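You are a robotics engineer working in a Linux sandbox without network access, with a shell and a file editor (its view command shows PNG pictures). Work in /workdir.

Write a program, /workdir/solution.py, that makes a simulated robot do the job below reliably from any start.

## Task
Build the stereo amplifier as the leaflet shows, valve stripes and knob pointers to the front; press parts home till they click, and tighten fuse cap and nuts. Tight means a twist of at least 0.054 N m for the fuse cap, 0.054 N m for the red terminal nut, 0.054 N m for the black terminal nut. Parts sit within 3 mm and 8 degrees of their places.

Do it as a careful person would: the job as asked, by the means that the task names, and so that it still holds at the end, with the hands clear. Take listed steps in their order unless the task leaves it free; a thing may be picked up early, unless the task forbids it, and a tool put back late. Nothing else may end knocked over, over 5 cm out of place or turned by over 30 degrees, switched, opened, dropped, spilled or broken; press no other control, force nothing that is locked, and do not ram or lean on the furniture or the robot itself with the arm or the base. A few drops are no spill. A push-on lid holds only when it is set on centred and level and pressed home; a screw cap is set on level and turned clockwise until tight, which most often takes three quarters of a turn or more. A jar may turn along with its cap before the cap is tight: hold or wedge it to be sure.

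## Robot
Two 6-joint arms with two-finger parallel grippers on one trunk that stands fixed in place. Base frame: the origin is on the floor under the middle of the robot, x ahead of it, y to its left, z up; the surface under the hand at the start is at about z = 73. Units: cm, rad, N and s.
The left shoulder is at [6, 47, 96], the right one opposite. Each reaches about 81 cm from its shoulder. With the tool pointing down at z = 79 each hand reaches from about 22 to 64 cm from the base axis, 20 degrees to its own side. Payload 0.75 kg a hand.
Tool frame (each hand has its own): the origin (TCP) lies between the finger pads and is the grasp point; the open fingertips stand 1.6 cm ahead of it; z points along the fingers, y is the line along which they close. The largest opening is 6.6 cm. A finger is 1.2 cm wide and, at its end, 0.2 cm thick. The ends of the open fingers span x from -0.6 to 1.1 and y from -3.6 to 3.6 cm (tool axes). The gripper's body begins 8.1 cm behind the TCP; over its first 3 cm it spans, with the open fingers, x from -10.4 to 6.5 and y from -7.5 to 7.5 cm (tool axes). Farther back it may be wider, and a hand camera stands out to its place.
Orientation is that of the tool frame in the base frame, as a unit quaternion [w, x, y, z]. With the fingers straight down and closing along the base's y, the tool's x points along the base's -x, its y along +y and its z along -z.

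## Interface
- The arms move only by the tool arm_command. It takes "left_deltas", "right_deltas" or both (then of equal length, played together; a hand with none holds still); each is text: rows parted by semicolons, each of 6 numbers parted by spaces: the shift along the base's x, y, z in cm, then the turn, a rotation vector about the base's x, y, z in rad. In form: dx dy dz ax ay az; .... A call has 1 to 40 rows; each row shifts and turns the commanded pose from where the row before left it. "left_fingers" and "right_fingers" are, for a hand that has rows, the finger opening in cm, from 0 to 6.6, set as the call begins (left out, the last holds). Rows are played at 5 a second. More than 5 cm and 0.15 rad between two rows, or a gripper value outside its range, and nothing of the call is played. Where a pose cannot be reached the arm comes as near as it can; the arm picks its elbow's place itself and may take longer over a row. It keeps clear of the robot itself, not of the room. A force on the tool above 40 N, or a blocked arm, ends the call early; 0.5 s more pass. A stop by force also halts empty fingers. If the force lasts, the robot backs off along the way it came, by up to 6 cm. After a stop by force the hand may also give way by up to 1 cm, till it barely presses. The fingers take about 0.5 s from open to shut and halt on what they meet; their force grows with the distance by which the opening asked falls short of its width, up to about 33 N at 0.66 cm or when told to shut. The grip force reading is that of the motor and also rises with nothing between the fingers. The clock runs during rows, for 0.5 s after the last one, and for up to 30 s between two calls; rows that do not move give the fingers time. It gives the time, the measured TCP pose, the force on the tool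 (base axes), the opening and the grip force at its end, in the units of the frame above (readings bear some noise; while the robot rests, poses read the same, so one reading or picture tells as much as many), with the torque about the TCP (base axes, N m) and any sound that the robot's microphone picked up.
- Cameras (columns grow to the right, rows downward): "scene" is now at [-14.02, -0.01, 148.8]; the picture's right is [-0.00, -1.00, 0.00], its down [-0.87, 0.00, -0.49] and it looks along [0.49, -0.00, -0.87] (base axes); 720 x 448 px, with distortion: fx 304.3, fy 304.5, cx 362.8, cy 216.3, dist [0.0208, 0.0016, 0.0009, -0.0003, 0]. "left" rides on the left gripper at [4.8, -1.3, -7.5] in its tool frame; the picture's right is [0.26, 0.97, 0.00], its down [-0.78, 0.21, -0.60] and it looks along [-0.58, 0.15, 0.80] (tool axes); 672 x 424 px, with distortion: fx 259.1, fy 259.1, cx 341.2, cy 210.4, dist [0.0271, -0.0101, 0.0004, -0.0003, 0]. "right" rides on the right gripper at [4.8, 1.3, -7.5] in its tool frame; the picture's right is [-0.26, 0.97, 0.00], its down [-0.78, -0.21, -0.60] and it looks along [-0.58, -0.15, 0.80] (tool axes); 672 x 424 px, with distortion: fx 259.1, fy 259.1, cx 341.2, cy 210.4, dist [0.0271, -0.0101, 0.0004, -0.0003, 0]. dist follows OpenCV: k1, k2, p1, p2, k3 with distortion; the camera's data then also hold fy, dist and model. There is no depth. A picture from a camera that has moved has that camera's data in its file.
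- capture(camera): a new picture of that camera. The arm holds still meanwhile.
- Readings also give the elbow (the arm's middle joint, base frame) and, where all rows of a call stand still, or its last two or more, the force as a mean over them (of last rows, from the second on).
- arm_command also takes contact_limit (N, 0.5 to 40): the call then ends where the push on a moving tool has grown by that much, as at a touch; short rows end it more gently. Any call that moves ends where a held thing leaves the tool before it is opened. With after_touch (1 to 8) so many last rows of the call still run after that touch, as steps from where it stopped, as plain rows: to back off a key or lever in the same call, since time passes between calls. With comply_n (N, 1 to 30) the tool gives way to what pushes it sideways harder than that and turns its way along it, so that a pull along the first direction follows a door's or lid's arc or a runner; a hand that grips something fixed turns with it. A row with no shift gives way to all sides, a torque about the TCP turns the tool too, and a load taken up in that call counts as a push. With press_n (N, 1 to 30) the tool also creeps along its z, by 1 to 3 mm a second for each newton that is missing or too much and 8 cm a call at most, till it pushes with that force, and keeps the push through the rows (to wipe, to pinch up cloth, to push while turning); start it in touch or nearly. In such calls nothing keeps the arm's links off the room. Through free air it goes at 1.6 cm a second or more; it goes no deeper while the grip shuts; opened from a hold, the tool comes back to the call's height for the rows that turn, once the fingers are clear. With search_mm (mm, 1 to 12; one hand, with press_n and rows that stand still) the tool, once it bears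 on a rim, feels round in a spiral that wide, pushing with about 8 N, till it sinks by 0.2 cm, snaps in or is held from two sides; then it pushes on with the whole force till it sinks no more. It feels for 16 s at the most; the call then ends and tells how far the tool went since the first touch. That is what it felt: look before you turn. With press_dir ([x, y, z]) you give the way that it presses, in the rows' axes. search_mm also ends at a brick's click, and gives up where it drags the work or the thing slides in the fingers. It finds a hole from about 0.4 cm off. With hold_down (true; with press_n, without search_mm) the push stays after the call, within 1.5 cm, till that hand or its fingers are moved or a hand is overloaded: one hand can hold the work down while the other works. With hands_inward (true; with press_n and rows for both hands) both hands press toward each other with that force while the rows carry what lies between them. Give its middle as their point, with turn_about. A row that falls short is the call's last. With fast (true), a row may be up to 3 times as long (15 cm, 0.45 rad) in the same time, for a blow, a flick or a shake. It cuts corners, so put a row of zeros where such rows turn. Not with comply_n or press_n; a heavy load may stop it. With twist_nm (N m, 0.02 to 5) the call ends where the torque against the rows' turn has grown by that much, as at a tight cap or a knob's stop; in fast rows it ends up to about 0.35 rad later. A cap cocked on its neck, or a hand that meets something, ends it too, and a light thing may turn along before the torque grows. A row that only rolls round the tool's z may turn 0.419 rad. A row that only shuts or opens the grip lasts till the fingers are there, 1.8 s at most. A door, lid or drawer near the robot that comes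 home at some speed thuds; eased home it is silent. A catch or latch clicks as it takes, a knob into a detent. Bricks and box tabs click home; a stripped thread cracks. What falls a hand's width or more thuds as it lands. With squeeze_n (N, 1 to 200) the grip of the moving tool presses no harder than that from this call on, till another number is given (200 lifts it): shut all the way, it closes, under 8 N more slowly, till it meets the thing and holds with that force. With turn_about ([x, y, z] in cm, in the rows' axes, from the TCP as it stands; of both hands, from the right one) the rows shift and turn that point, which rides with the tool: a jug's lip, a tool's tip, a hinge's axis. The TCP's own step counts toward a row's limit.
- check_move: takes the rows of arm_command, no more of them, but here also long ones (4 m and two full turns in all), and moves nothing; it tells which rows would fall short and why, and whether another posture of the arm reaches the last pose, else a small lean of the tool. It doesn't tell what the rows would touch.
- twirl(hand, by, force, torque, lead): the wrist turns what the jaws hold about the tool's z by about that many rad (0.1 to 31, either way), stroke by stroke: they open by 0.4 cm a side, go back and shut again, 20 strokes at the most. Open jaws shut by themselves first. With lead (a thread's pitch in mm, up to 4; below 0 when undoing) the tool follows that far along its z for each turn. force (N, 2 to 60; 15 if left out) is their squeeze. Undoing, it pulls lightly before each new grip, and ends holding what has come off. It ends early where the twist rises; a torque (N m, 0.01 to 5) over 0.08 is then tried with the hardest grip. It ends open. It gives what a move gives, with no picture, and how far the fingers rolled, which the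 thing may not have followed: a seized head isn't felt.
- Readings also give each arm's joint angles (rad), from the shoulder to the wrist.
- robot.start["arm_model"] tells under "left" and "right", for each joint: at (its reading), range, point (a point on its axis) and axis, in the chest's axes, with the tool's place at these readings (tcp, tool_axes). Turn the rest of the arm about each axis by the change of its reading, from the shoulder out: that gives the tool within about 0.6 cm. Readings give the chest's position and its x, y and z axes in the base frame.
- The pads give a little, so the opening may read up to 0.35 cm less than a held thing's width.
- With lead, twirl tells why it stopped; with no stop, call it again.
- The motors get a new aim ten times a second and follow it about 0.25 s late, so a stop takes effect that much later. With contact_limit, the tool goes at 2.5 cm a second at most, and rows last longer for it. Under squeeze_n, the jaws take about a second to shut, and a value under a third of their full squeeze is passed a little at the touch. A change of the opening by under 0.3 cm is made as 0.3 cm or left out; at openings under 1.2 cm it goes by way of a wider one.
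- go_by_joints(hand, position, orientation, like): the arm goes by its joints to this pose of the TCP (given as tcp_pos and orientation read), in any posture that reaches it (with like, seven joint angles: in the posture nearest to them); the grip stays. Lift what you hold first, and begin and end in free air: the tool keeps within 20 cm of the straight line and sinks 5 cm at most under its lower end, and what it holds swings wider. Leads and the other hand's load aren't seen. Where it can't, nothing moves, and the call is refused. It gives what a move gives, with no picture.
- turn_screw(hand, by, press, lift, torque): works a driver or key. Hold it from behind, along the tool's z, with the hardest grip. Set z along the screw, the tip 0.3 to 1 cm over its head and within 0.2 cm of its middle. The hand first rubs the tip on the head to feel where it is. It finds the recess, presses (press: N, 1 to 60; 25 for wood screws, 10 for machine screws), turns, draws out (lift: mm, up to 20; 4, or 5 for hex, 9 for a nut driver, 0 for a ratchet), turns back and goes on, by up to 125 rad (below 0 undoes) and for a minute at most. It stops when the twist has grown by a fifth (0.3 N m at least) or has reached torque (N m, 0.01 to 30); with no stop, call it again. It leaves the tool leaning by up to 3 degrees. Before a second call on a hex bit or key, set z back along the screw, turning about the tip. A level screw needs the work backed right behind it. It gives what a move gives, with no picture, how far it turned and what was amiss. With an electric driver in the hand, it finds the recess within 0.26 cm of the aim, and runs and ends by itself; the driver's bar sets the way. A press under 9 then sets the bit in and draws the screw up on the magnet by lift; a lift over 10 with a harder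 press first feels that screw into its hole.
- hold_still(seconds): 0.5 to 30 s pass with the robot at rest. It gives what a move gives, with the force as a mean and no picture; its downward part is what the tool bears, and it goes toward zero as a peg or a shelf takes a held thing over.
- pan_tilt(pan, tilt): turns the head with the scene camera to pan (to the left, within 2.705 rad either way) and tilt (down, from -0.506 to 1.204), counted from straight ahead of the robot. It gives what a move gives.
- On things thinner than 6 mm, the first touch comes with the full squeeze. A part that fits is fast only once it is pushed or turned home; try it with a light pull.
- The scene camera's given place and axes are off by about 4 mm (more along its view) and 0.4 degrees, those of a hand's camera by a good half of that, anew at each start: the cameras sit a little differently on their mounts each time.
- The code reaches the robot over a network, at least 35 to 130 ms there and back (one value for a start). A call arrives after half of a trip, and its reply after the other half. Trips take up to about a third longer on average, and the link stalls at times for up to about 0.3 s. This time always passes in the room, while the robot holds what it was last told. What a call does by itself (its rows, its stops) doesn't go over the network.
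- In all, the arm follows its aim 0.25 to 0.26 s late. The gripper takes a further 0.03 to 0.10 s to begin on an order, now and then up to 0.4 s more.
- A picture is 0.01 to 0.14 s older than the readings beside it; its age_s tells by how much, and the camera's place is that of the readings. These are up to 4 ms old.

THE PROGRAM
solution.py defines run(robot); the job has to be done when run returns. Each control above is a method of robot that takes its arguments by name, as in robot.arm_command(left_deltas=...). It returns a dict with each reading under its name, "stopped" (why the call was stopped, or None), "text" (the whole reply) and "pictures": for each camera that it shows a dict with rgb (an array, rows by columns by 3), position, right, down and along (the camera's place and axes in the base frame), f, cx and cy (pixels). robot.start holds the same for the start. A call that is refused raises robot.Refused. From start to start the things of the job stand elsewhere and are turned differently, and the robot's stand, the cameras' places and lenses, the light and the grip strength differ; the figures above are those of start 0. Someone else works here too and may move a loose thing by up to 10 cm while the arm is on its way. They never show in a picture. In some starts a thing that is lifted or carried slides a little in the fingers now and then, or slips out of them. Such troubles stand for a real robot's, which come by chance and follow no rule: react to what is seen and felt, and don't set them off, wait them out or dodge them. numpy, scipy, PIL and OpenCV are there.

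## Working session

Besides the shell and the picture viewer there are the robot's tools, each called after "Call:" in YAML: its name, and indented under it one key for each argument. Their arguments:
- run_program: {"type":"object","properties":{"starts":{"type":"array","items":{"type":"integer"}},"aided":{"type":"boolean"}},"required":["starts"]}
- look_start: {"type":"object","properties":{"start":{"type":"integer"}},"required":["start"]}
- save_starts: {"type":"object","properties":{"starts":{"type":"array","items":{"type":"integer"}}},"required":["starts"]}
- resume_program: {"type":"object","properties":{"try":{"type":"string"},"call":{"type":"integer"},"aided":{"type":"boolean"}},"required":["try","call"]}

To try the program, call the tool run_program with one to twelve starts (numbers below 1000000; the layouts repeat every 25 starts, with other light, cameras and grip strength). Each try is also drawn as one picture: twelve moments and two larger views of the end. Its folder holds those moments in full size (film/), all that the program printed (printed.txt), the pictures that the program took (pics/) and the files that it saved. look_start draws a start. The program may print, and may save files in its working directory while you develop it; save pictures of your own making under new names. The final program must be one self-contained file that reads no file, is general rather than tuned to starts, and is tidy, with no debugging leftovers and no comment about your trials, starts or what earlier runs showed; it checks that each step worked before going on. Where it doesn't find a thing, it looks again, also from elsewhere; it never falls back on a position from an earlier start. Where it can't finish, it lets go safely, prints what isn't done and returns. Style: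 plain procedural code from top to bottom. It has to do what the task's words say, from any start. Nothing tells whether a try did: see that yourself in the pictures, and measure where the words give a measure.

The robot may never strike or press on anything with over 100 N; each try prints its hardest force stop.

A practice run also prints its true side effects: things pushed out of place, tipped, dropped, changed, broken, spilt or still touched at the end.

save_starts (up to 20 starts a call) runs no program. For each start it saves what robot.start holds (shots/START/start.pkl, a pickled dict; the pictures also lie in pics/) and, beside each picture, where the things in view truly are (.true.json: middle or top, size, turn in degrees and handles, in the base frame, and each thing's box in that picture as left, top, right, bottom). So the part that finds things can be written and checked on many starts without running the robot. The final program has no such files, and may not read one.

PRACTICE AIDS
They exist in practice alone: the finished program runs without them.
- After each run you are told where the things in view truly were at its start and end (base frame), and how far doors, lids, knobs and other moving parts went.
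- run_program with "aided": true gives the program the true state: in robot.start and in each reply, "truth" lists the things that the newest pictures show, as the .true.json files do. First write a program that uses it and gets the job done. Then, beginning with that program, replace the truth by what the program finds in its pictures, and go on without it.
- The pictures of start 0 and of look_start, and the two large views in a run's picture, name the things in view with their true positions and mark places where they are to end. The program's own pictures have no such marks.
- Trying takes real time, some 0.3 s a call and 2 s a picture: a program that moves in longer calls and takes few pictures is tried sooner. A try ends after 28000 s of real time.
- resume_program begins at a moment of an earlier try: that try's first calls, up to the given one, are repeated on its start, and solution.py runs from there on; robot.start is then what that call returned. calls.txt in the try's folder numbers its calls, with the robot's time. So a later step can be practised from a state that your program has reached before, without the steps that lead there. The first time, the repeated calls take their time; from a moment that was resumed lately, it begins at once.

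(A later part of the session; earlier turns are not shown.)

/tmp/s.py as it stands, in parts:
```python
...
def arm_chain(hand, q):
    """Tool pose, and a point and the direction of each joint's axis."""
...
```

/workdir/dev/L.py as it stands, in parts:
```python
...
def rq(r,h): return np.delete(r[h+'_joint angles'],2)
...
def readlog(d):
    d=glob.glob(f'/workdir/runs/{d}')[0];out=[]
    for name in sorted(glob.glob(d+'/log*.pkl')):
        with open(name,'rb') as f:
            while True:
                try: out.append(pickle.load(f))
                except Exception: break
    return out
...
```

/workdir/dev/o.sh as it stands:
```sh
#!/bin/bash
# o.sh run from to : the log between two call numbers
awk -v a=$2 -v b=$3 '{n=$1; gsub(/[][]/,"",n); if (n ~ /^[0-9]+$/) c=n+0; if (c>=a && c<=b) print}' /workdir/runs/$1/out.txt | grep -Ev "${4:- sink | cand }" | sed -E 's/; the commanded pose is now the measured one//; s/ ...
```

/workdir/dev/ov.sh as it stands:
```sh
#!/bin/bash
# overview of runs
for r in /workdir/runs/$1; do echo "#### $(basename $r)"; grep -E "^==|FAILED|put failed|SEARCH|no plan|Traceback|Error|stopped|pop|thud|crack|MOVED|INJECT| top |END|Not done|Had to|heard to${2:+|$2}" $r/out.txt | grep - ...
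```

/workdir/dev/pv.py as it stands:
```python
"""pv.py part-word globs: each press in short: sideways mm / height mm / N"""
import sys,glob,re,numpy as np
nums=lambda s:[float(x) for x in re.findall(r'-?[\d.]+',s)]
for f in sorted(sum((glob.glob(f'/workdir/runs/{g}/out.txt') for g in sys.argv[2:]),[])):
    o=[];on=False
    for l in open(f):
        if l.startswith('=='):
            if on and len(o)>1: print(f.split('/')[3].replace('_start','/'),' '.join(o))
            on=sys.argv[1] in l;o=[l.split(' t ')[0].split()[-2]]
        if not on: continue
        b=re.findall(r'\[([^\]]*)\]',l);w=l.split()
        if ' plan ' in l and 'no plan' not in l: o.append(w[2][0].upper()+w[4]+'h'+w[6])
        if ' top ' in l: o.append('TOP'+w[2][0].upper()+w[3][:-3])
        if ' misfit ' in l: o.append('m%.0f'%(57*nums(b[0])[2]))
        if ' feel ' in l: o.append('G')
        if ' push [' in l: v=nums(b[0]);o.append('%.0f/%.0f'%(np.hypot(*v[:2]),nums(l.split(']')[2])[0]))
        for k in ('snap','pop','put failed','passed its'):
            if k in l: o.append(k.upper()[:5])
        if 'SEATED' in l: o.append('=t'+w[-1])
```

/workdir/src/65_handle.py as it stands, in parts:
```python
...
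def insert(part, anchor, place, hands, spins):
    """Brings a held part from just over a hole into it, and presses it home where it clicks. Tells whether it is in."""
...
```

Call:
run_program:
  starts: [41,29,42,44,62,51,57,28]
  aided: true

```text
start 41: the program ran to its end; ended at 963 s after 521 calls; force stops 0; side effects: none; picture: runs/034_start41/film.png
truly, at the start (base frame, cm): cartridge fuse middle [45.7, -25.5, 75.6], turned -90.0 degrees; output valve middle [45.7, 49.0, 78.9], turned -115.0 degrees; rectifier valve middle [45.7, 34.0, 79.4], turned -70.0 degrees; output valve middle [45.7, 41.5, 78.9], turned -55.0 degrees; small driver valve middle [45.7, -13.0, 77.3], turned -75.0 degrees; valve shield middle [38.2, -16.7, 75.4], turned -142.0 degrees; smoothing capacitor middle [32.3, 29.9, 75.5], turned -84.0 degrees; output transformer middle [31.3, 54.9, 76.5], turned 90.0 degrees; pointer knob middle [27.7, 43.5, 75.0], turned -50.0 degrees; small driver valve middle [45.7, -19.5, 77.3], turned -120.0 degrees; valve shield middle [24.9, -2.3, 75.4], turned -164.0 degrees; smoothing capacitor middle [26.0, 21.3, 75.5], turned 71.0 degrees; output transformer middle [47.2, -37.7, 76.1], turned -112.0 degrees; pointer knob middle [27.7, 35.5, 75.0], turned -145.0 degrees; red terminal nut middle [25.5, -23.5, 74.8], turned -154.0 degrees; black terminal nut middle [25.9, -32.0, 74.8], turned 55.0 degrees
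truly, at the end (base frame, cm): output valve middle [45.7, 49.0, 78.9], turned -115.0 degrees; rectifier valve middle [45.7, 34.0, 79.4], turned -70.0 degrees; output valve middle [45.7, 41.5, 78.9], turned -55.0 degrees; small driver valve middle [35.8, 15.2, 82.3], turned -90.0 degrees; valve shield middle [38.2, -16.7, 75.4], turned -142.0 degrees; smoothing capacitor middle [32.3, 29.9, 75.5], turned -84.0 degrees; output transformer middle [38.3, 61.8, 75.6], turned 45.0 degrees; pointer knob middle [27.7, 43.5, 75.0], turned -50.0 degrees; small driver valve middle [35.8, 4.6, 82.3], turned -93.0 degrees; valve shield middle [24.9, -2.3, 75.4], turned -164.0 degrees; smoothing capacitor middle [26.0, 21.3, 75.5], turned 71.0 degrees; output transformer middle [47.2, -37.8, 76.1], turned -111.0 degrees; pointer knob middle [27.7, 35.5, 75.0], turned -145.0 degrees; red terminal nut middle [25.5, -23.5, 74.8], turned -154.0 degrees; black terminal nut middle [25.9, -32.0, 74.8], turned 55.0 degrees; fuse cap middle [32.0, 10.0, 81.6], turned -134.0 degrees

start 29: the program ran to its end; ended at 937 s after 542 calls; force stops 11, the hardest at 40 N; side effects: none; picture: runs/034_start29/film.png
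truly, at the start (base frame, cm): cartridge fuse middle [55.7, -35.5, 75.6], turned -90.0 degrees; output valve middle [55.7, 39.0, 78.9], turned -115.0 degrees; rectifier valve middle [55.7, 24.0, 79.4], turned -70.0 degrees; output valve middle [55.7, 31.5, 78.9], turned -55.0 degrees; small driver valve middle [55.7, -23.0, 77.3], turned -75.0 degrees; valve shield middle [34.8, -9.9, 75.4], turned -137.0 degrees; smoothing capacitor middle [35.4, 4.4, 75.5], turned 72.0 degrees; output transformer middle [46.5, 44.5, 76.6], turned 90.0 degrees; pointer knob middle [36.6, 32.0, 75.0], turned 175.0 degrees; small driver valve middle [55.7, -29.5, 77.3], turned -120.0 degrees; valve shield middle [35.2, -19.5, 75.4], turned -57.0 degrees; smoothing capacitor middle [44.9, 22.1, 75.5], turned -69.0 degrees; output transformer middle [64.4, -40.7, 76.3], turned 0.0 degrees; pointer knob middle [37.7, 25.5, 75.0], turned -145.0 degrees; red terminal nut middle [51.4, -34.0, 74.8], turned 66.0 degrees; black terminal nut middle [34.1, -48.0, 73.8], turned 135.0 degrees
truly, at the end (base frame, cm): cartridge fuse middle [55.7, -35.5, 75.6], turned -90.0 degrees; output valve middle [55.7, 39.0, 78.9], turned -115.0 degrees; rectifier valve middle [55.7, 24.0, 79.4], turned -70.0 degrees; output valve middle [55.7, 31.5, 78.9], turned -55.0 degrees; small driver valve middle [45.8, 5.3, 82.3], turned -89.0 degrees; valve shield middle [34.8, -9.9, 75.4], turned -137.0 degrees; smoothing capacitor middle [35.4, 4.4, 75.5], turned 72.0 degrees; output transformer middle [55.4, 13.3, 82.5], turned 91.0 degrees; pointer knob middle [36.6, 32.0, 75.0], turned 175.0 degrees; small driver valve middle [45.7, -5.4, 82.3], turned -89.0 degrees; valve shield middle [35.2, -19.5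, 75.4], turned -57.0 degrees; smoothing capacitor middle [44.9, 22.1, 75.5], turned -69.0 degrees; output transformer middle [55.4, -13.3, 82.5], turned -91.0 degrees; pointer knob middle [37.7, 25.5, 75.0], turned -145.0 degrees; red terminal nut middle [51.4, -34.0, 74.8], turned 66.0 degrees; black terminal nut middle [34.1, -48.0, 73.8], turned 135.0 degrees

start 42: the program ran to its end; ended at 813 s after 474 calls; force stops 0; side effects: none; picture: runs/034_start42/film.png
truly, at the start (base frame, cm): cartridge fuse middle [60.7, -35.5, 75.6], turned -90.0 degrees; output valve middle [60.7, 39.0, 78.9], turned -115.0 degrees; rectifier valve middle [60.7, 24.0, 79.4], turned -70.0 degrees; output valve middle [60.7, 31.5, 78.9], turned -55.0 degrees; small driver valve middle [60.7, -23.0, 77.3], turned -75.0 degrees; valve shield middle [42.0, -23.8, 75.4], turned -16.0 degrees; smoothing capacitor middle [40.3, 5.4, 75.5], turned -79.0 degrees; output transformer middle [43.6, 41.4, 76.6], turned 27.0 degrees; pointer knob middle [42.7, 33.5, 75.0], turned -50.0 degrees; small driver valve middle [60.7, -29.5, 77.3], turned -120.0 degrees; valve shield middle [55.3, -30.6, 75.4], turned -147.0 degrees; smoothing capacitor middle [40.5, 19.4, 75.5], turned -53.0 degrees; output transformer middle [33.2, -24.6, 76.3], turned 180.0 degrees; pointer knob middle [42.7, 25.5, 75.0], turned -145.0 degrees; red terminal nut middle [53.6, -22.0, 74.8], turned 72.0 degrees; black terminal nut middle [41.8, -45.1, 73.8], turned -103.0 degrees
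truly, at the end (base frame, cm): cartridge fuse middle [60.7, -35.5, 75.6], turned -90.0 degrees; output valve middle [60.7, 39.0, 78.9], turned -115.0 degrees; rectifier valve middle [60.7, 24.0, 79.4], turned -70.0 degrees; output valve middle [60.7, 31.5, 78.9], turned -55.0 degrees; small driver valve middle [50.8, 5.4, 82.3], turned -91.0 degrees; valve shield middle [42.0, -23.8, 75.4], turned -16.0 degrees; smoothing capacitor middle [40.3, 5.4, 75.5], turned -79.0 degrees; output transformer middle [43.6, 41.4, 76.6], turned 28.0 degrees; pointer knob middle [42.7, 33.5, 75.0], turned -50.0 degrees; small driver valve middle [50.7, -5.4, 82.4], turned -90.0 degrees; valve shield middle [55.3, -30.6, 75.4], turned -147.0 degrees; smoothing capacitor middle [40.5, 19.4, 75.5], turned -53.0 degrees; output transformer middle [33.0, -24.6, 76.3], turned 180.0 degrees; pointer knob middle [47.4, -9.8, 80.6], turned -92.0 degrees; red terminal nut middle [53.6, -22.0, 74.8], turned 72.0 degrees; black terminal nut middle [41.8, -45.1, 73.8], turned -103.0 degrees

start 44: the program ran to its end; ended at 559 s after 277 calls; force stops 0; side effects: none; picture: runs/034_start44/film.png
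truly, at the start (base frame, cm): cartridge fuse middle [55.7, -35.5, 75.6], turned -90.0 degrees; output valve middle [55.7, 39.0, 78.9], turned -115.0 degrees; rectifier valve middle [55.7, 24.0, 79.4], turned -70.0 degrees; output valve middle [55.7, 31.5, 78.9], turned -55.0 degrees; small driver valve middle [55.7, -23.0, 77.3], turned -75.0 degrees; valve shield middle [42.1, -35.1, 75.4], turned 15.0 degrees; smoothing capacitor middle [35.4, -0.2, 75.5], turned -61.0 degrees; output transformer middle [43.6, 43.3, 76.6], turned 90.0 degrees; pointer knob middle [37.7, 33.5, 75.0], turned -50.0 degrees; small driver valve middle [55.7, -29.5, 77.3], turned -120.0 degrees; valve shield middle [50.2, -31.6, 75.4], turned -72.0 degrees; smoothing capacitor middle [34.7, 12.3, 75.5], turned -14.0 degrees; output transformer middle [43.9, -47.3, 76.1], turned -53.0 degrees; pointer knob middle [37.7, 25.5, 75.0], turned -145.0 degrees; red terminal nut middle [50.4, -36.0, 74.8], turned 150.0 degrees; black terminal nut middle [30.0, -25.1, 74.8], turned 156.0 degrees
truly, at the end (base frame, cm): cartridge fuse middle [55.7, -35.5, 75.6], turned -90.0 degrees; output valve middle [55.7, 39.0, 78.9], turned -115.0 degrees; rectifier valve middle [55.7, 24.0, 79.4], turned -70.0 degrees; output valve middle [55.7, 31.5, 78.9], turned -55.0 degrees; small driver valve middle [45.7, 5.2, 82.3], turned -91.0 degrees; valve shield middle [42.5, -35.1, 75.4], turned -7.0 degrees; smoothing capacitor middle [35.5, -0.5, 75.5], turned -64.0 degrees; output transformer middle [43.7, 43.3, 76.6], turned 90.0 degrees; pointer knob middle [37.7, 33.5, 75.0], turned -50.0 degrees; small driver valve middle [45.9, -5.2, 82.3], turned -90.0 degrees; valve shield middle [50.3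, -31.7, 75.4], turned -60.0 degrees; smoothing capacitor middle [34.8, 12.3, 75.5], turned -16.0 degrees; output transformer middle [43.9, -47.4, 76.1], turned -53.0 degrees; pointer knob middle [42.4, -9.8, 80.6], turned -90.0 degrees; red terminal nut middle [50.4, -36.0, 74.8], turned 150.0 degrees; black terminal nut middle [30.0, -25.1, 74.8], turned 156.0 degrees

start 62: the program ran to its end; ended at 579 s after 338 calls; force stops 0; side effects: none; picture: runs/034_start62/film.png
truly, at the start (base frame, cm): cartridge fuse middle [60.7, -35.5, 75.6], turned -90.0 degrees; output valve middle [60.7, 39.0, 78.9], turned -115.0 degrees; rectifier valve middle [60.7, 24.0, 79.4], turned -70.0 degrees; output valve middle [60.7, 31.5, 78.9], turned -55.0 degrees; small driver valve middle [60.7, -23.0, 77.3], turned -75.0 degrees; valve shield middle [39.3, -4.3, 75.4], turned -94.0 degrees; smoothing capacitor middle [44.0, 20.1, 75.5], turned 16.0 degrees; output transformer middle [40.8, 41.4, 76.6], turned 38.0 degrees; pointer knob middle [42.7, 33.5, 75.0], turned -50.0 degrees; small driver valve middle [60.7, -29.5, 77.3], turned -120.0 degrees; valve shield middle [56.3, -33.3, 75.4], turned 22.0 degrees; smoothing capacitor middle [51.7, 22.5, 76.9], turned -90.0 degrees; output transformer middle [58.9, -47.6, 76.0], turned -101.0 degrees; pointer knob middle [42.7, 25.5, 75.0], turned -145.0 degrees; red terminal nut middle [39.8, -29.9, 74.8], turned 159.0 degrees; black terminal nut middle [35.7, -42.2, 74.8], turned 112.0 degrees
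truly, at the end (base frame, cm): cartridge fuse middle [60.7, -35.5, 75.6], turned -90.0 degrees; output valve middle [60.7, 39.0, 78.9], turned -115.0 degrees; rectifier valve middle [60.7, 24.0, 79.4], turned -70.0 degrees; output valve middle [60.7, 31.5, 78.9], turned -55.0 degrees; small driver valve middle [50.7, 5.2, 82.4], turned -89.0 degrees; valve shield middle [39.3, -4.7, 75.4], turned -91.0 degrees; smoothing capacitor middle [44.3, 20.2, 75.5], turned 16.0 degrees; output transformer middle [40.8, 41.4, 76.6], turned 39.0 degrees; pointer knob middle [42.7, 33.5, 75.0], turned -50.0 degrees; small driver valve middle [50.7, -5.4, 82.4], turned -90.0 degrees; valve shield middle [56.3, -33.3, 75.4], turned 22.0 degrees; smoothing capacitor middle [51.7, 22.5, 76.9], turned -90.0 degrees; output transformer middle [58.9, -47.7, 76.0], turned -101.0 degrees; pointer knob middle [47.4, -9.8, 80.6], turned -92.0 degrees; red terminal nut middle [39.8, -29.9, 74.8], turned 159.0 degrees; black terminal nut middle [35.7, -42.2, 74.8], turned 112.0 degrees

start 51: the program ran to its end; ended at 776 s after 397 calls; force stops 0; side effects: none; picture: runs/034_start51/film.png
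truly, at the start (base frame, cm): cartridge fuse middle [60.7, -35.5, 75.6], turned -90.0 degrees; output valve middle [60.7, 39.0, 78.9], turned -115.0 degrees; rectifier valve middle [60.7, 24.0, 79.4], turned -70.0 degrees; output valve middle [60.7, 31.5, 78.9], turned -55.0 degrees; small driver valve middle [60.7, -23.0, 77.3], turned -75.0 degrees; valve shield middle [55.8, -20.6, 75.4], turned 36.0 degrees; smoothing capacitor middle [48.6, 31.2, 75.5], turned 59.0 degrees; output transformer middle [48.1, 45.2, 76.4], turned 90.0 degrees; pointer knob middle [42.7, 33.5, 75.0], turned -50.0 degrees; small driver valve middle [60.7, -29.5, 77.3], turned -120.0 degrees; valve shield middle [39.8, -17.7, 75.4], turned -9.0 degrees; smoothing capacitor middle [39.2, 17.3, 75.5], turned 66.0 degrees; output transformer middle [56.4, -44.6, 76.5], turned -90.0 degrees; pointer knob middle [42.7, 25.5, 75.0], turned -145.0 degrees; red terminal nut middle [44.8, -27.8, 74.8], turned -135.0 degrees; black terminal nut middle [39.2, -45.8, 73.8], turned -110.0 degrees
truly, at the end (base frame, cm): cartridge fuse middle [60.7, -35.5, 75.6], turned -90.0 degrees; output valve middle [60.7, 39.0, 78.9], turned -115.0 degrees; rectifier valve middle [60.7, 24.0, 79.4], turned -70.0 degrees; output valve middle [60.7, 31.5, 78.9], turned -55.0 degrees; small driver valve middle [50.7, 5.2, 82.3], turned -89.0 degrees; valve shield middle [55.7, -20.5, 75.4], turned 36.0 degrees; smoothing capacitor middle [48.6, 31.2, 75.5], turned 59.0 degrees; output transformer middle [48.0, 45.3, 76.4], turned 90.0 degrees; pointer knob middle [42.7, 33.5, 75.0], turned -50.0 degrees; small driver valve middle [50.8, -5.3, 82.3], turned -90.0 degrees; valve shield middle [39.8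, -17.7, 75.4], turned -9.0 degrees; smoothing capacitor middle [39.2, 17.3, 75.5], turned 66.0 degrees; output transformer middle [56.3, -44.6, 76.5], turned -90.0 degrees; pointer knob middle [47.4, -9.8, 80.6], turned -89.0 degrees; red terminal nut middle [44.8, -27.8, 74.8], turned -135.0 degrees; black terminal nut middle [39.2, -45.8, 73.8], turned -110.0 degrees

start 57: the program ran to its end; ended at 708 s after 410 calls; force stops 0; side effects: none; picture: runs/034_start57/film.png
truly, at the start (base frame, cm): cartridge fuse middle [60.7, -35.5, 75.6], turned -90.0 degrees; output valve middle [60.7, 39.0, 78.9], turned -115.0 degrees; rectifier valve middle [60.7, 24.0, 79.4], turned -70.0 degrees; output valve middle [60.7, 31.5, 78.9], turned -55.0 degrees; small driver valve middle [60.7, -23.0, 77.3], turned -75.0 degrees; valve shield middle [53.0, -22.4, 75.4], turned 83.0 degrees; smoothing capacitor middle [53.9, 30.9, 75.5], turned 50.0 degrees; output transformer middle [52.1, 42.7, 76.7], turned 90.0 degrees; pointer knob middle [42.7, 33.5, 75.0], turned -50.0 degrees; small driver valve middle [60.7, -29.5, 77.3], turned -120.0 degrees; valve shield middle [54.8, -30.5, 75.4], turned 41.0 degrees; smoothing capacitor middle [52.0, 24.2, 75.5], turned -7.0 degrees; output transformer middle [40.4, -41.8, 76.6], turned -98.0 degrees; pointer knob middle [42.7, 25.5, 75.0], turned -145.0 degrees; red terminal nut middle [47.1, -28.2, 74.8], turned -69.0 degrees; black terminal nut middle [48.3, -47.3, 73.8], turned -64.0 degrees
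truly, at the end (base frame, cm): cartridge fuse middle [60.7, -35.5, 75.6], turned -90.0 degrees; output valve middle [60.7, 39.0, 78.9], turned -115.0 degrees; rectifier valve middle [60.7, 24.0, 79.4], turned -70.0 degrees; output valve middle [60.7, 31.5, 78.9], turned -55.0 degrees; small driver valve middle [50.7, 5.2, 82.3], turned -90.0 degrees; valve shield middle [53.2, -22.1, 75.4], turned 52.0 degrees; smoothing capacitor middle [54.1, 31.1, 75.5], turned 55.0 degrees; output transformer middle [52.1, 42.8, 76.7], turned 90.0 degrees; pointer knob middle [42.7, 33.5, 75.0], turned -50.0 degrees; small driver valve middle [50.7, -5.4, 82.3], turned -90.0 degrees; valve shield middle [51.7, -30.9, 75.4], turned 55.0 degrees; smoothing capacitor middle [52.1, 24.2, 75.5], turned -8.0 degrees; output transformer middle [40.4, -41.8, 76.6], turned -99.0 degrees; pointer knob middle [47.4, -9.8, 80.6], turned -88.0 degrees; red terminal nut middle [47.1, -28.2, 74.8], turned -69.0 degrees; black terminal nut middle [48.3, -47.3, 73.8], turned -64.0 degrees

start 28: the program ran to its end; ended at 551 s after 283 calls; force stops 0; side effects: none; picture: runs/034_start28/film.png
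truly, at the start (base frame, cm): cartridge fuse middle [45.7, -25.5, 75.6], turned -90.0 degrees; output valve middle [45.7, 49.0, 78.9], turned -115.0 degrees; rectifier valve middle [45.7, 34.0, 79.4], turned -70.0 degrees; output valve middle [45.7, 41.5, 78.9], turned -55.0 degrees; small driver valve middle [45.7, -13.0, 77.3], turned -75.0 degrees; valve shield middle [32.4, -15.6, 75.4], turned -70.0 degrees; smoothing capacitor middle [37.0, 42.1, 75.5], turned 16.0 degrees; output transformer middle [32.2, 52.3, 76.6], turned 89.0 degrees; pointer knob middle [27.7, 43.5, 75.0], turned -50.0 degrees; small driver valve middle [45.7, -19.5, 77.3], turned -120.0 degrees; valve shield middle [39.5, -21.9, 75.4], turned -36.0 degrees; smoothing capacitor middle [25.1, 24.4, 75.5], turned -25.0 degrees; output transformer middle [53.2, -37.0, 75.6], turned 39.0 degrees; pointer knob middle [29.4, 36.8, 75.0], turned -156.0 degrees; red terminal nut middle [30.5, -21.7, 74.8], turned -33.0 degrees; black terminal nut middle [31.5, -33.6, 74.8], turned -44.0 degrees
truly, at the end (base frame, cm): cartridge fuse middle [45.7, -25.5, 75.6], turned -90.0 degrees; output valve middle [45.7, 49.0, 78.9], turned -115.0 degrees; rectifier valve middle [45.7, 34.0, 79.4], turned -70.0 degrees; output valve middle [45.7, 41.5, 78.9], turned -55.0 degrees; small driver valve middle [35.8, 15.2, 82.3], turned -91.0 degrees; valve shield middle [32.8, -15.6, 75.4], turned -5.0 degrees; smoothing capacitor middle [36.9, 41.8, 75.5], turned -101.0 degrees; output transformer middle [32.2, 52.3, 76.6], turned 89.0 degrees; pointer knob middle [27.7, 43.5, 75.0], turned -50.0 degrees; small driver valve middle [35.7, 4.6, 82.4], turned -88.0 degrees; valve shield middle [39.4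, -22.0, 75.4], turned -130.0 degrees; smoothing capacitor middle [25.1, 24.3, 75.5], turned -78.0 degrees; output transformer middle [53.2, -37.0, 75.6], turned 39.0 degrees; pointer knob middle [32.4, 0.2, 80.6], turned -90.0 degrees; red terminal nut middle [30.5, -21.7, 74.8], turned -33.0 degrees; black terminal nut middle [31.5, -33.6, 74.8], turned -44.0 degrees
```

```bash
cd /workdir; python dev/pv.py "small" '034_*' | cut -c1-260;  python dev/pv.py "knob" '034_*' | cut -c1-200; dev/ov.sh '034_*' 2>&1 | sed -E 's/([a-z]+@[0-9]+ +)+$//' | grep -v '^ *$' | grep -v "SEARCH.*100 missing \[\] $" | cut -c1-330;  dev/o.sh 034_start29 91 150 | cut -c1-130 | head -40
```

```text
034/28 5.3 R-35h2.2 1/9 m1 0/14 SNAP 2/16 m2 =t2
034/28 -5.3 R-15h2.1 0/9 0/12 m1 0/9 1/15 SNAP 2/17 m4 =t3
034/29 5.3 R-35h2.2 1/9 1/13 m2 2/12 4/16 m7 SNAP 1/10 m1 =t1
034/29 -5.3 R-15h2.1 0/9 m0 1/13 SNAP 1/17 m3 =t3
034/41 5.3 R-35h2.2 0/10 m0 0/10 SNAP 2/14 m3 =t3
034/41 -5.3 R-15h2.1 1/9 0/14 G m17 PUT F m1 R-15h2.1 1/12 m0 1/13 SNAP 1/12 m2 =t1
034/42 5.3 R-35h2.2 1/12 1/15 G m15 PUT F m1 R-35h2.2 1/9 m3 1/12 m1 0/9 m1 1/12 2/16 SNAP 4/20 m6 TOPL-25 2/11 2/19 =t2
034/42 -5.3 R-15h2.1 1/9 m1 0/11 SNAP 2/16 m4 =t3
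034/44 5.3 R-35h2.2 1/12 m1 0/14 SNAP 2/15 m3 =t3
034/44 -5.3 R-15h2.1 3/14 2/14 G m4 SNAP 2/13 m2 =t2
034/51 5.3 R-35h2.2 0/8 m1 1/11 m1 0/12 m1 0/14 SNAP 1/17 m2 =t2
034/51 -5.3 R-15h2.1 1/8 m1 0/14 SNAP 1/16 m1 =t1
034/57 5.3 R-35h2.2 0/11 2/14 m4 1/13 m1 1/8 1/5 m0 0/9 2/12 4/19 m7 PUT F m1 R45h2.2 0/11 0/13 m1 0/12 1/16 SNAP 2/21 m2 =t2
034/57 -5.3 R-25h2.1 0/9 0/12 m1 0/10 1/15 SNAP 1/17 m3 =t3
034/62 5.3 R-35h2.2 0/9 2/13 m4 0/11 m1 0/11 m0 1/12 SNAP 2/15 m3 =t3
034/62 -5.3 R-25h2.1 0/7 m1 0/11 2/14 SNAP 3/19 m6 TOPR-15 2/12 2/20 =t4
034/28 -9.8 L15h0.8 m0 0/9 0/14 SNAP 0/16 m0 =t0
034/42 -9.8 L-45h0.9 2/7 2/12 3/15 G m0 1/11 1/17 SNAP 2/19 m1 =t0
034/44 -9.8 L-35h0.9 m0 0/15 SNAP 1/15 m0 =t0
034/51 -9.8 L-45h0.9 m1 0/13 0/16 1/19 SNAP m0 =t0
034/57 -9.8 L45h0.9 0/8 m1 1/12 1/15 SNAP 1/20 m1 =t0
034/62 -9.8 L-45h0.9 2/7 2/8 1/14 G m2 0/14 SNAP 1/13 m1 =t0
#### 034_start28
87 SEARCH 27  [22.  56.1] missing [] 
pointerknob@87 [101] MOVED valve shield [32.4, -15.6, 75.4] 90 -> [32.8, -15.6, 75.4] 90 [101] MOVED smoothing capacitor [37.0, 42.1, 75.5] 90 -> [37.0, 41.8, 75.5] 90 
outputvalve@282 END 283 t 551.2 cpu 49 
#### 034_start29
92 SEARCH 29  [22.  56.1] missing [] 
outputtransformer@92 [115] ['stopped in row 4 (right hand): the force on the tool passed its limit at 40 N  [116] ['stopped in row 8 (right hand): the arm was blocked [117] ['stopped in row 4 (right hand): the force on the tool passed its limit at 40 N  [118] ['stopped in row 8 (right hand): the arm was blocked [119] ['stopped i
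outputvalve@541 END 542 t 936.7 cpu 67 
#### 034_start41
[35] MOVED output transformer [35.3, 59.0, 75.6] 90 -> [35.8, 59.5, 75.6] 90 84 SEARCH 24  [22.  56.1] missing [] 
fusecap@142 [213] MOVED fuse cap [32.0, 10.0, 81.9] 0 -> [32.0, 10.0, 81.6] 0 
smalldriver@361 418 put failed 
outputvalve@520 END 521 t 963.4 cpu 62 
#### 034_start42
98 SEARCH 31  [22.  56.1] missing [] 
smalldriver@169 246 put failed 384 top left -25.00 [394] MOVED small driver valve [50.6, 5.1, 82.4] 6 -> [50.7, 5.4, 82.3] 3 
outputvalve@473 END 474 t 812.8 cpu 63 
#### 034_start44
90 SEARCH 27  [22.  56.1] missing [] 
pointerknob@90 [102] MOVED valve shield [42.1, -35.1, 75.4] 90 -> [42.5, -35.1, 75.4] 90 [102] MOVED smoothing capacitor [35.4, -0.2, 75.5] 90 -> [35.5, -0.5, 75.5] 90 
outputvalve@276 END 277 t 559.1 cpu 44 
#### 034_start51
90 SEARCH 27  [22.  56.1] missing ['pilot lamp jewel'] 181 SEARCH 44  [30.  64.1] missing [] 
outputvalve@396 END 397 t 776.2 cpu 63 
#### 034_start57
93 SEARCH 29  [22.  56.1] missing [] 
pointerknob@93 [108] MOVED valve shield [53.0, -22.4, 75.4] 90 -> [53.3, -22.1, 75.4] 90 [108] MOVED smoothing capacitor [53.9, 30.9, 75.5] 90 -> [54.1, 31.1, 75.5] 90 
smalldriver@158 264 put failed 
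outputvalve@409 END 410 t 708.4 cpu 51 
#### 034_start62
87 SEARCH 27  [22.  56.1] missing [] 
pointerknob@87 [102] MOVED valve shield [39.3, -4.3, 75.4] 90 -> [39.3, -4.7, 75.4] 90 [102] MOVED smoothing capacitor [44.0, 20.1, 75.5] 90 -> [44.3, 20.2, 75.5] 90 
smalldriver@255 313 top right -15.00 
outputvalve@337 END 338 t 579.5 cpu 44 
  92 SEARCH 29 views reach [22.  56.1] missing []
== cartridge fuse 0 92 t 214.9 cpu 22
== fuse cap 0 92 t 214.9 cpu 22
== pilot lamp jewel -15 92 t 214.9 cpu 22
== red terminal nut 15 92 t 214.9 cpu 22
== black terminal nut 15 92 t 214.9 cpu 22
== pointer knob -9.8 92 t 214.9 cpu 22
== pointer knob 9.8 92 t 214.9 cpu 22
== output transformer -13.3 92 t 214.9 cpu 22
  96 inspect [94, 96] [0.59 0.62] d [-4.1 -23.2 26.1] [-21 90 75] [0.70 21.67] [16.2 -40.2 -3.0] t94 y67 TRUE [16.0 -40.7 -2.9] ya
  96 plan right pitch 127 h 3.1 w 5.12 to [-11.3 -32.9 -2.6]
  98 before [98] [0.74] d [0.0 -0.1 0.2] [0 -0 0] [0.74]
    109 hover [0.5 -0.7 0.8] [0.3 0.8 -0.1] 0 F [4 -1 0]
  110 grip [-0.01 -0.06 0.10] 5.18
  114 held [114] [0.75] d [-0.2 0.3 -0.7] [2 -2 -0] [0.62]
   [115] ['stopped in row 4 (right hand): the force on the tool passed its limit at 40 N ']
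   [116] ['stopped in row 8 (right hand): the arm was blocked']
   [117] ['stopped in row 4 (right hand): the force on the tool passed its limit at 40 N ']
   [118] ['stopped in row 8 (right hand): the arm was blocked']
   [119] ['stopped in row 4 (right hand): the force on the tool passed its limit at 40 N ']
  120 put failed
  121 held [121] [0.68] d [-0.3 -0.0 -0.6] [1 -1 -1] [0.67]
  123 held [123] [0.78] d [0.1 -0.1 0.1] [-0 -0 -0] [0.64]
```

```bash
cd /workdir; cat > /tmp/a.py <<'E'
import sys; sys.path.insert(0,'/workdir/dev')
from L import *
def grav(h,q):
    tool, points, axes = arm_chain(h, q)
    weights = ((7.8, 0.35 * points[0] + 0.65 * points[2], 1), (10.9, (points[2] + points[3]) / 2, 2),(11.0, points[3] + 8.6 * tool[:3, 2], 4))
    return sum(np.cross(m-points[1],-Z*w/100)@axes[1] for w,m,l in weights),np.cross(axes[1],tool[:3,3]-points[1])/100,axes[1],np.linalg.norm((points[3]-points[1])[:2])
rows=[]
for run in sorted(glob.glob('runs/03[134]_*')+glob.glob('runs/029_*')):
    run=os.path.basename(run);log=readlog(run)
    for e in log:
        if len(e)>3 and isinstance(e[3],dict) and 'right_tcp_pos' in e[3] and e[1]=='arm_command':
            r=e[3]
            for h in SIDE:
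                if h+'_deltas' in e[2] and 4.9<r[h+'_opening']<5.35 and r[h+'_grasp_force']>10:
                    g,l,a,w=grav(h,rq(r,h));ex=l@r[h+'_force']+a@r[h+'_torque']
                    rows.append((g+ex,g,ex,-l[2],w,run,e[0],'blocked' in str(r['stopped'])))
seen=set()
for key in (lambda x:-x[0],lambda x:-(x[1]+6.5*x[3])):
  seen=set();k=0
  for x in sorted(rows,key=key):
    if x[5] not in seen and k<12: seen.add(x[5]);k+=1;print('tot %.1f g %.1f ex %.1f r %.2f wrist %.0f'%x[:5],'static %.1f'%(x[1]+6.5*x[3]),*x[5:])
  print()
for x in rows:
    if x[-1]: print('tot %.1f g %.1f ex %.1f r %.2f wrist %.0f'%x[:5],*x[5:])
E
python /tmp/a.py; cat src/60*.py; grep -n "def posture_cost" -A10 src/*.py
```

```text
tot 20.1 g 11.6 ex 8.5 r 0.59 wrist 53 static 15.5 029_start14 806 False
tot 18.8 g 12.7 ex 6.1 r 0.62 wrist 58 static 16.8 033_start42 923 False
tot 18.6 g 12.6 ex 6.0 r 0.62 wrist 57 static 16.6 033_start57 909 False
tot 18.6 g 12.7 ex 5.9 r 0.62 wrist 57 static 16.7 031_start37 959 False
tot 18.0 g 11.7 ex 6.4 r 0.57 wrist 53 static 15.4 029_start8 896 False
tot 17.8 g 12.6 ex 5.2 r 0.58 wrist 58 static 16.4 034_start29 181 False
tot 17.6 g 12.7 ex 4.9 r 0.62 wrist 57 static 16.7 031_start61 943 False
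tot 17.5 g 11.6 ex 5.8 r 0.57 wrist 53 static 15.4 033_start33 914 False
tot 17.3 g 11.9 ex 5.5 r 0.58 wrist 54 static 15.7 029_start4 1059 False
tot 17.2 g 12.5 ex 4.7 r 0.56 wrist 58 static 16.2 033_start29 822 False
tot 17.2 g 12.9 ex 4.3 r 0.62 wrist 59 static 16.9 033_start51 1011 False
tot 17.2 g 11.6 ex 5.6 r 0.60 wrist 52 static 15.4 031_start38 957 False

tot 17.7 g 12.8 ex 4.9 r 0.63 wrist 58 static 17.0 033_start42 920 False
tot 17.2 g 12.9 ex 4.3 r 0.62 wrist 59 static 16.9 033_start51 1011 False
tot 15.5 g 12.8 ex 2.6 r 0.62 wrist 58 static 16.9 031_start26 984 False
tot 5.3 g 12.8 ex -7.5 r 0.62 wrist 58 static 16.8 033_start62 1024 False
tot 13.2 g 12.8 ex 0.4 r 0.62 wrist 58 static 16.8 031_start17 936 False
tot 14.7 g 12.7 ex 2.0 r 0.63 wrist 58 static 16.8 029_start7 960 False
tot 13.5 g 12.8 ex 0.7 r 0.62 wrist 58 static 16.8 031_start37 926 False
tot 3.8 g 12.7 ex -8.9 r 0.62 wrist 57 static 16.8 033_start86 997 False
tot 15.8 g 12.7 ex 3.1 r 0.62 wrist 58 static 16.8 031_start61 937 False
tot 14.1 g 12.6 ex 1.4 r 0.63 wrist 57 static 16.7 033_start57 873 False
tot 14.4 g 12.5 ex 1.9 r 0.62 wrist 56 static 16.6 029_start11 927 False
tot 16.5 g 12.7 ex 3.8 r 0.58 wrist 58 static 16.5 034_start29 122 False

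tot 13.9 g 12.4 ex 1.5 r 0.55 wrist 57 034_start29 116 True
tot 15.3 g 12.3 ex 3.0 r 0.54 wrist 57 034_start29 118 True
tot 14.4 g 12.5 ex 1.9 r 0.56 wrist 58 034_start29 184 True
tot 13.6 g 12.5 ex 1.2 r 0.55 wrist 58 034_start29 186 True
tot 14.3 g 12.4 ex 1.9 r 0.54 wrist 58 034_start29 187 True
tot 14.5 g 12.4 ex 2.1 r 0.53 wrist 58 034_start29 188 True
tot 15.1 g 12.2 ex 2.9 r 0.54 wrist 57 034_start29 200 True
tot 14.2 g 12.2 ex 2.0 r 0.53 wrist 57 034_start29 202 True
# ---------------------------------------------------------------------------
# Choosing grasps. A part that no hand can take straight to its seat is set down
# on the way, turned or within the other hand's reach, and taken anew.
# ---------------------------------------------------------------------------

PITCHES = np.radians([0, 180] + [side * angle for side in (1, -1)
                                 for angle in (15, 25, 35, 45, 53, 60, 68, 90, 115, 127, 135, 150)])
# Gaps between an open finger and the part, and how unwelcome each is.
FINGER_GAPS = ((0.55, 0.0), (0.3, 1.0))
TRANSFER_COST = 3.0


def pinch_point(part):
    """The point of the tool at which it pinches a part."""
    return FINGERTIP - Z * min(0.1 + 0.3 * part["radius"], 0.7)


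def grasp_table(rows, point):
    """From rows of height, turn, width and cost: the tool's poses in a part's frame, by row and spin."""
    tools = [[frame(height * Z, rot(spin * Z) @ turn @ DOWN) for spin in SPINS] for height, turn, _, _ in rows]
    return {"tool": np.array(tools) @ frame(-point),
            "width": np.array([row[2] for row in rows]), "cost": np.array([row[3] for row in rows])}


def grasps(part):
    """The ways to take a part: by its sides, or for want of room by its ends."""
    rows = [(height, rot(pitch * Y), 2 * part["radius"], 0.8 * rank)
            for rank, height in enumerate(part["grips"]) for pitch in PITCHES]
    length = part["top"] - part["foot"]
    if part["symmetry"] == 2:
        shallow = [(height, turn, width, cost + 1.5) for height, turn, width, cost in rows]
        ends = [(part["top"] / 2, rot(spin * Z) @ rot(side * np.pi / 2 * X), part["top"], 6.0)
                for spin in SPINS[:6] for side in (-1, 1)]
        return joined([grasp_table(rows, pinch_point(part)), grasp_table(shallow, FINGERTIP + 0.9 * Z)]
                      + [grasp_table(ends, FINGERTIP + (x, 0, 0.5)) for x in (-1.3, 0, 1.3)])
    if length < WIDE_OPEN - 0.7:
        rows += [(part["top"] - length / 2, rot(side * np.pi / 2 * X), length, 4.0) for side in (-1, 1)]
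    return grasp_table(rows, pinch_point(part))


def posture_cost(q):
    cost = 2.0 * np.exp(-np.minimum(q - JOINT_LOW, JOINT_HIGH - q) / 0.22).sum(-1)
    return np.nan_to_num(cost + 0.03 * np.abs(q[..., 5]) + 0.1 * np.abs(q[..., 3]), nan=np.inf)


def hand_room(model, tools, openings):
    balls = SHUT_HAND + np.minimum(openings, WIDE_OPEN)[:, None, None] * HAND_SPREAD
    return room(model, moved_balls(tools, balls), 1.0).min(-1, initial=1.0)


def grasp_costs(part, pose, table, model, rise=2.0, roll=0.05, gaps=FINGER_GAPS):
    """For each hand and grasp, how awkward it is; infinite if it is out of reach or the hand has no room."""
    tools = pose @ table["tool"]
    costs = np.full((2,) + tools.shape[:2], np.inf, np.float32)
    worth = (np.abs(tools[..., 2, 1]) < roll) & (tools[..., 2, 2] < -0.3) & np.isfinite(table["cost"])[:, None]
    if part["symmetry"] == 2:
        worth &= np.arange(len(SPINS)) % 6 == 0
        model = joined([model, placed(chosen(part["model"], part["model"]["form"] != BOX), pose)])
    for k, hand in enumerate(SIDE):
        low, high = (joints_for(hand, frame(z * Z) @ tools[worth], 0.1) for z in (0, rise))
        costs[k][worth] = (posture_cost(low) + posture_cost(high)) / 2
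    worth &= np.isfinite(costs).any(0)
    tools, rows = tools[worth], np.nonzero(worth)[0]
    crowding = np.inf
    for gap, extra in gaps:
        spare = hand_room(model, tools, table["width"][rows] + 2 * gap)
        crowding = np.minimum(crowding, np.where(spare > -0.05, extra + 3 * np.exp(-spare.clip(-0.1) / 0.2), np.inf))
    costs[:, worth] += crowding + table["cost"][rows] + 1.5 * (1 + tools[:, 2, 2]) + 8 * tools[:, 2, 1] ** 2
    return costs


def above_mat(model):
    return chosen(model, model["centre"][:, 2] > TABLE_HEIGHT + 1.05)


def free_spots(part, model):
    """Well spread places on the mat, in the bench's frame, where there is room for a part."""
    edge = 1.5 + part["top"] / 2
    spots = np.mgrid[MAT_X[0] + edge:4, MAT_Y[0] + edge:MAT_Y[1] - edge].reshape(2, -1).T
    points = apply(WORLD["bench"], np.column_stack([spots, np.full(len(spots), MAT_LEVEL + 0.8)]))
    spare = room(above_mat(model), np.column_stack([points, np.full(len(points), part["radius"])]), 6)
    spare -= 0.005 * np.abs(points[:, 1])
    found = []
    while spare.max() > 0.8 and len(found) < 16:
        found.append(spots[np.argmax(spare)])
        spare[np.linalg.norm(spots - found[-1], axis=1) < 5.5] = 0
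    return found


def resting_places(part, model, lying):
    """Free places to lay a part down in, or to stand it in; if it is on its head, also that way up."""
    model = above_mat(model)
    if lying:
        places = [on_bench((x, y, MAT_LEVEL + part["radius"]), rot(yaw * Z) @ rot(np.pi / 2 * Y))
                  @ frame(-part["top"] / 2 * Z) for x, y in free_spots(part, model) for yaw in SPINS[::2]]
        body = np.array([(0, side * part["radius"], z, 0.5) for side in (-1, 0, 1)
                         for z in np.linspace(part["foot"], part["top"], 5)])
        return [pose for pose in places if room(model, moved_balls(pose, body), 1).min() > 0]
    holes = [on_bench(hole) for name, hole in RACK_HOLES if name == part["name"]]
    if holes or part["foot"] < -0.1:
        return [pose for pose in holes if vacant(pose, part)]
    stands = [np.eye(4)] + [frame(part["top"] * Z, DOWN)] * bool(part_pose(part)[2, 2] < -0.9)
    return [on_bench((x, y, MAT_LEVEL)) @ stand for x, y in free_spots(part, model) for stand in stands]


def ways_round(costs, count):
    """For each grasp, its least cost over so many equal turns of the part about its axis."""
    return np.tile(costs.reshape(*costs.shape[:2], count, -1).min(2), count)


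def plan_transfer(part, seat, model):
    """The first move on the best way to a seat: its hand, its grasp and where it puts the part; or None.
    Without a seat, the part is just moved aside. Grasps like those that have failed are shunned."""
    table, count = grasps(part), part["symmetry"]
    here = grasp_costs(part, part["pose"], table, model, roll=0.55)
    if np.isinf(here.min()):
        return None
    tools = shifted(part["pose"], -middle_of(part)) @ table["tool"]
    for dislike, tool in enumerate(part["tried"], 1):
        here += dislike * np.exp(-np.sum((tools - tool) ** 2 * (3, 3, 3, 0.5), (-1, -2)))
    direct = [] if seat is None else [(seat, grasp_costs(part, seat, table, model, part["rise"] + 1.5))]
    onward = ways_round(direct[0][1], count) if direct else np.zeros_like(here)
    usual = (table["cost"] <= 0.8 * (part["top"] < 3)) | (here.min((0, 2)) < here.min() + 0.7)
    usual |= bool(direct) & (onward.min((0, 2)) < onward.min() + 0.7)
    at_rest = dict(table, cost=np.where(usual, table["cost"], np.inf))
    options, rests = direct, []
    for lying in (False, True):
        best = min([(here + ways_round(costs, count)).min() for _, costs in options], default=np.inf)
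        if best < here.min() + onward.min() + TRANSFER_COST + (2 * lying if count == 2 else 6 * lying):
            break
        for pose in resting_places(part, model if direct else obstacles(), lying):
            costs = grasp_costs(part, pose, at_rest, model, gaps=FINGER_GAPS[:1]) + 0.5 * lying
            rests += [(pose @ turned(SPINS[k], Z), np.roll(costs, -k, 2))
                      for k in range(0, len(SPINS) // count, 6 if count == 2 else 2)]
        for _ in range(2):
            options = direct + [(pose, costs + TRANSFER_COST + (costs + onward).min()) for pose, costs in rests]
            onward = ways_round(np.min([onward] + [costs for _, costs in options], 0), count)
    totals = [(here + ways_round(costs, count)).min() for _, costs in options]
    if np.isinf(min(totals, default=np.inf)):
        return None
    place, costs = options[np.argmin(totals)]
    k, row, spin = np.unravel_index(np.argmin(here + ways_round(costs, count)), here.shape)
    turns = np.arange(0, len(SPINS), len(SPINS) // count)
    turn = turns[np.argmin(costs[k, row, (spin + turns) % len(SPINS)])]
    return {"hand": list(SIDE)[k], "grasp": table["tool"][row, spin], "width": table["width"][row],
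            "place": place @ turned(SPINS[turn], Z)}
src/60_plan.py:41:def posture_cost(q):
src/60_plan.py-42-    cost = 2.0 * np.exp(-np.minimum(q - JOINT_LOW, JOINT_HIGH - q) / 0.22).sum(-1)
src/60_plan.py-43-    return np.nan_to_num(cost + 0.03 * np.abs(q[..., 5]) + 0.1 * np.abs(q[..., 3]), nan=np.inf)
src/60_plan.py-44-
src/60_plan.py-45-
src/60_plan.py-46-def hand_room(model, tools, openings):
src/60_plan.py-47-    balls = SHUT_HAND + np.minimum(openings, WIDE_OPEN)[:, None, None] * HAND_SPREAD
src/60_plan.py-48-    return room(model, moved_balls(tools, balls), 1.0).min(-1, initial=1.0)
src/60_plan.py-49-
src/60_plan.py-50-
src/60_plan.py-51-def grasp_costs(part, pose, table, model, rise=2.0, roll=0.05, gaps=FINGER_GAPS):
```

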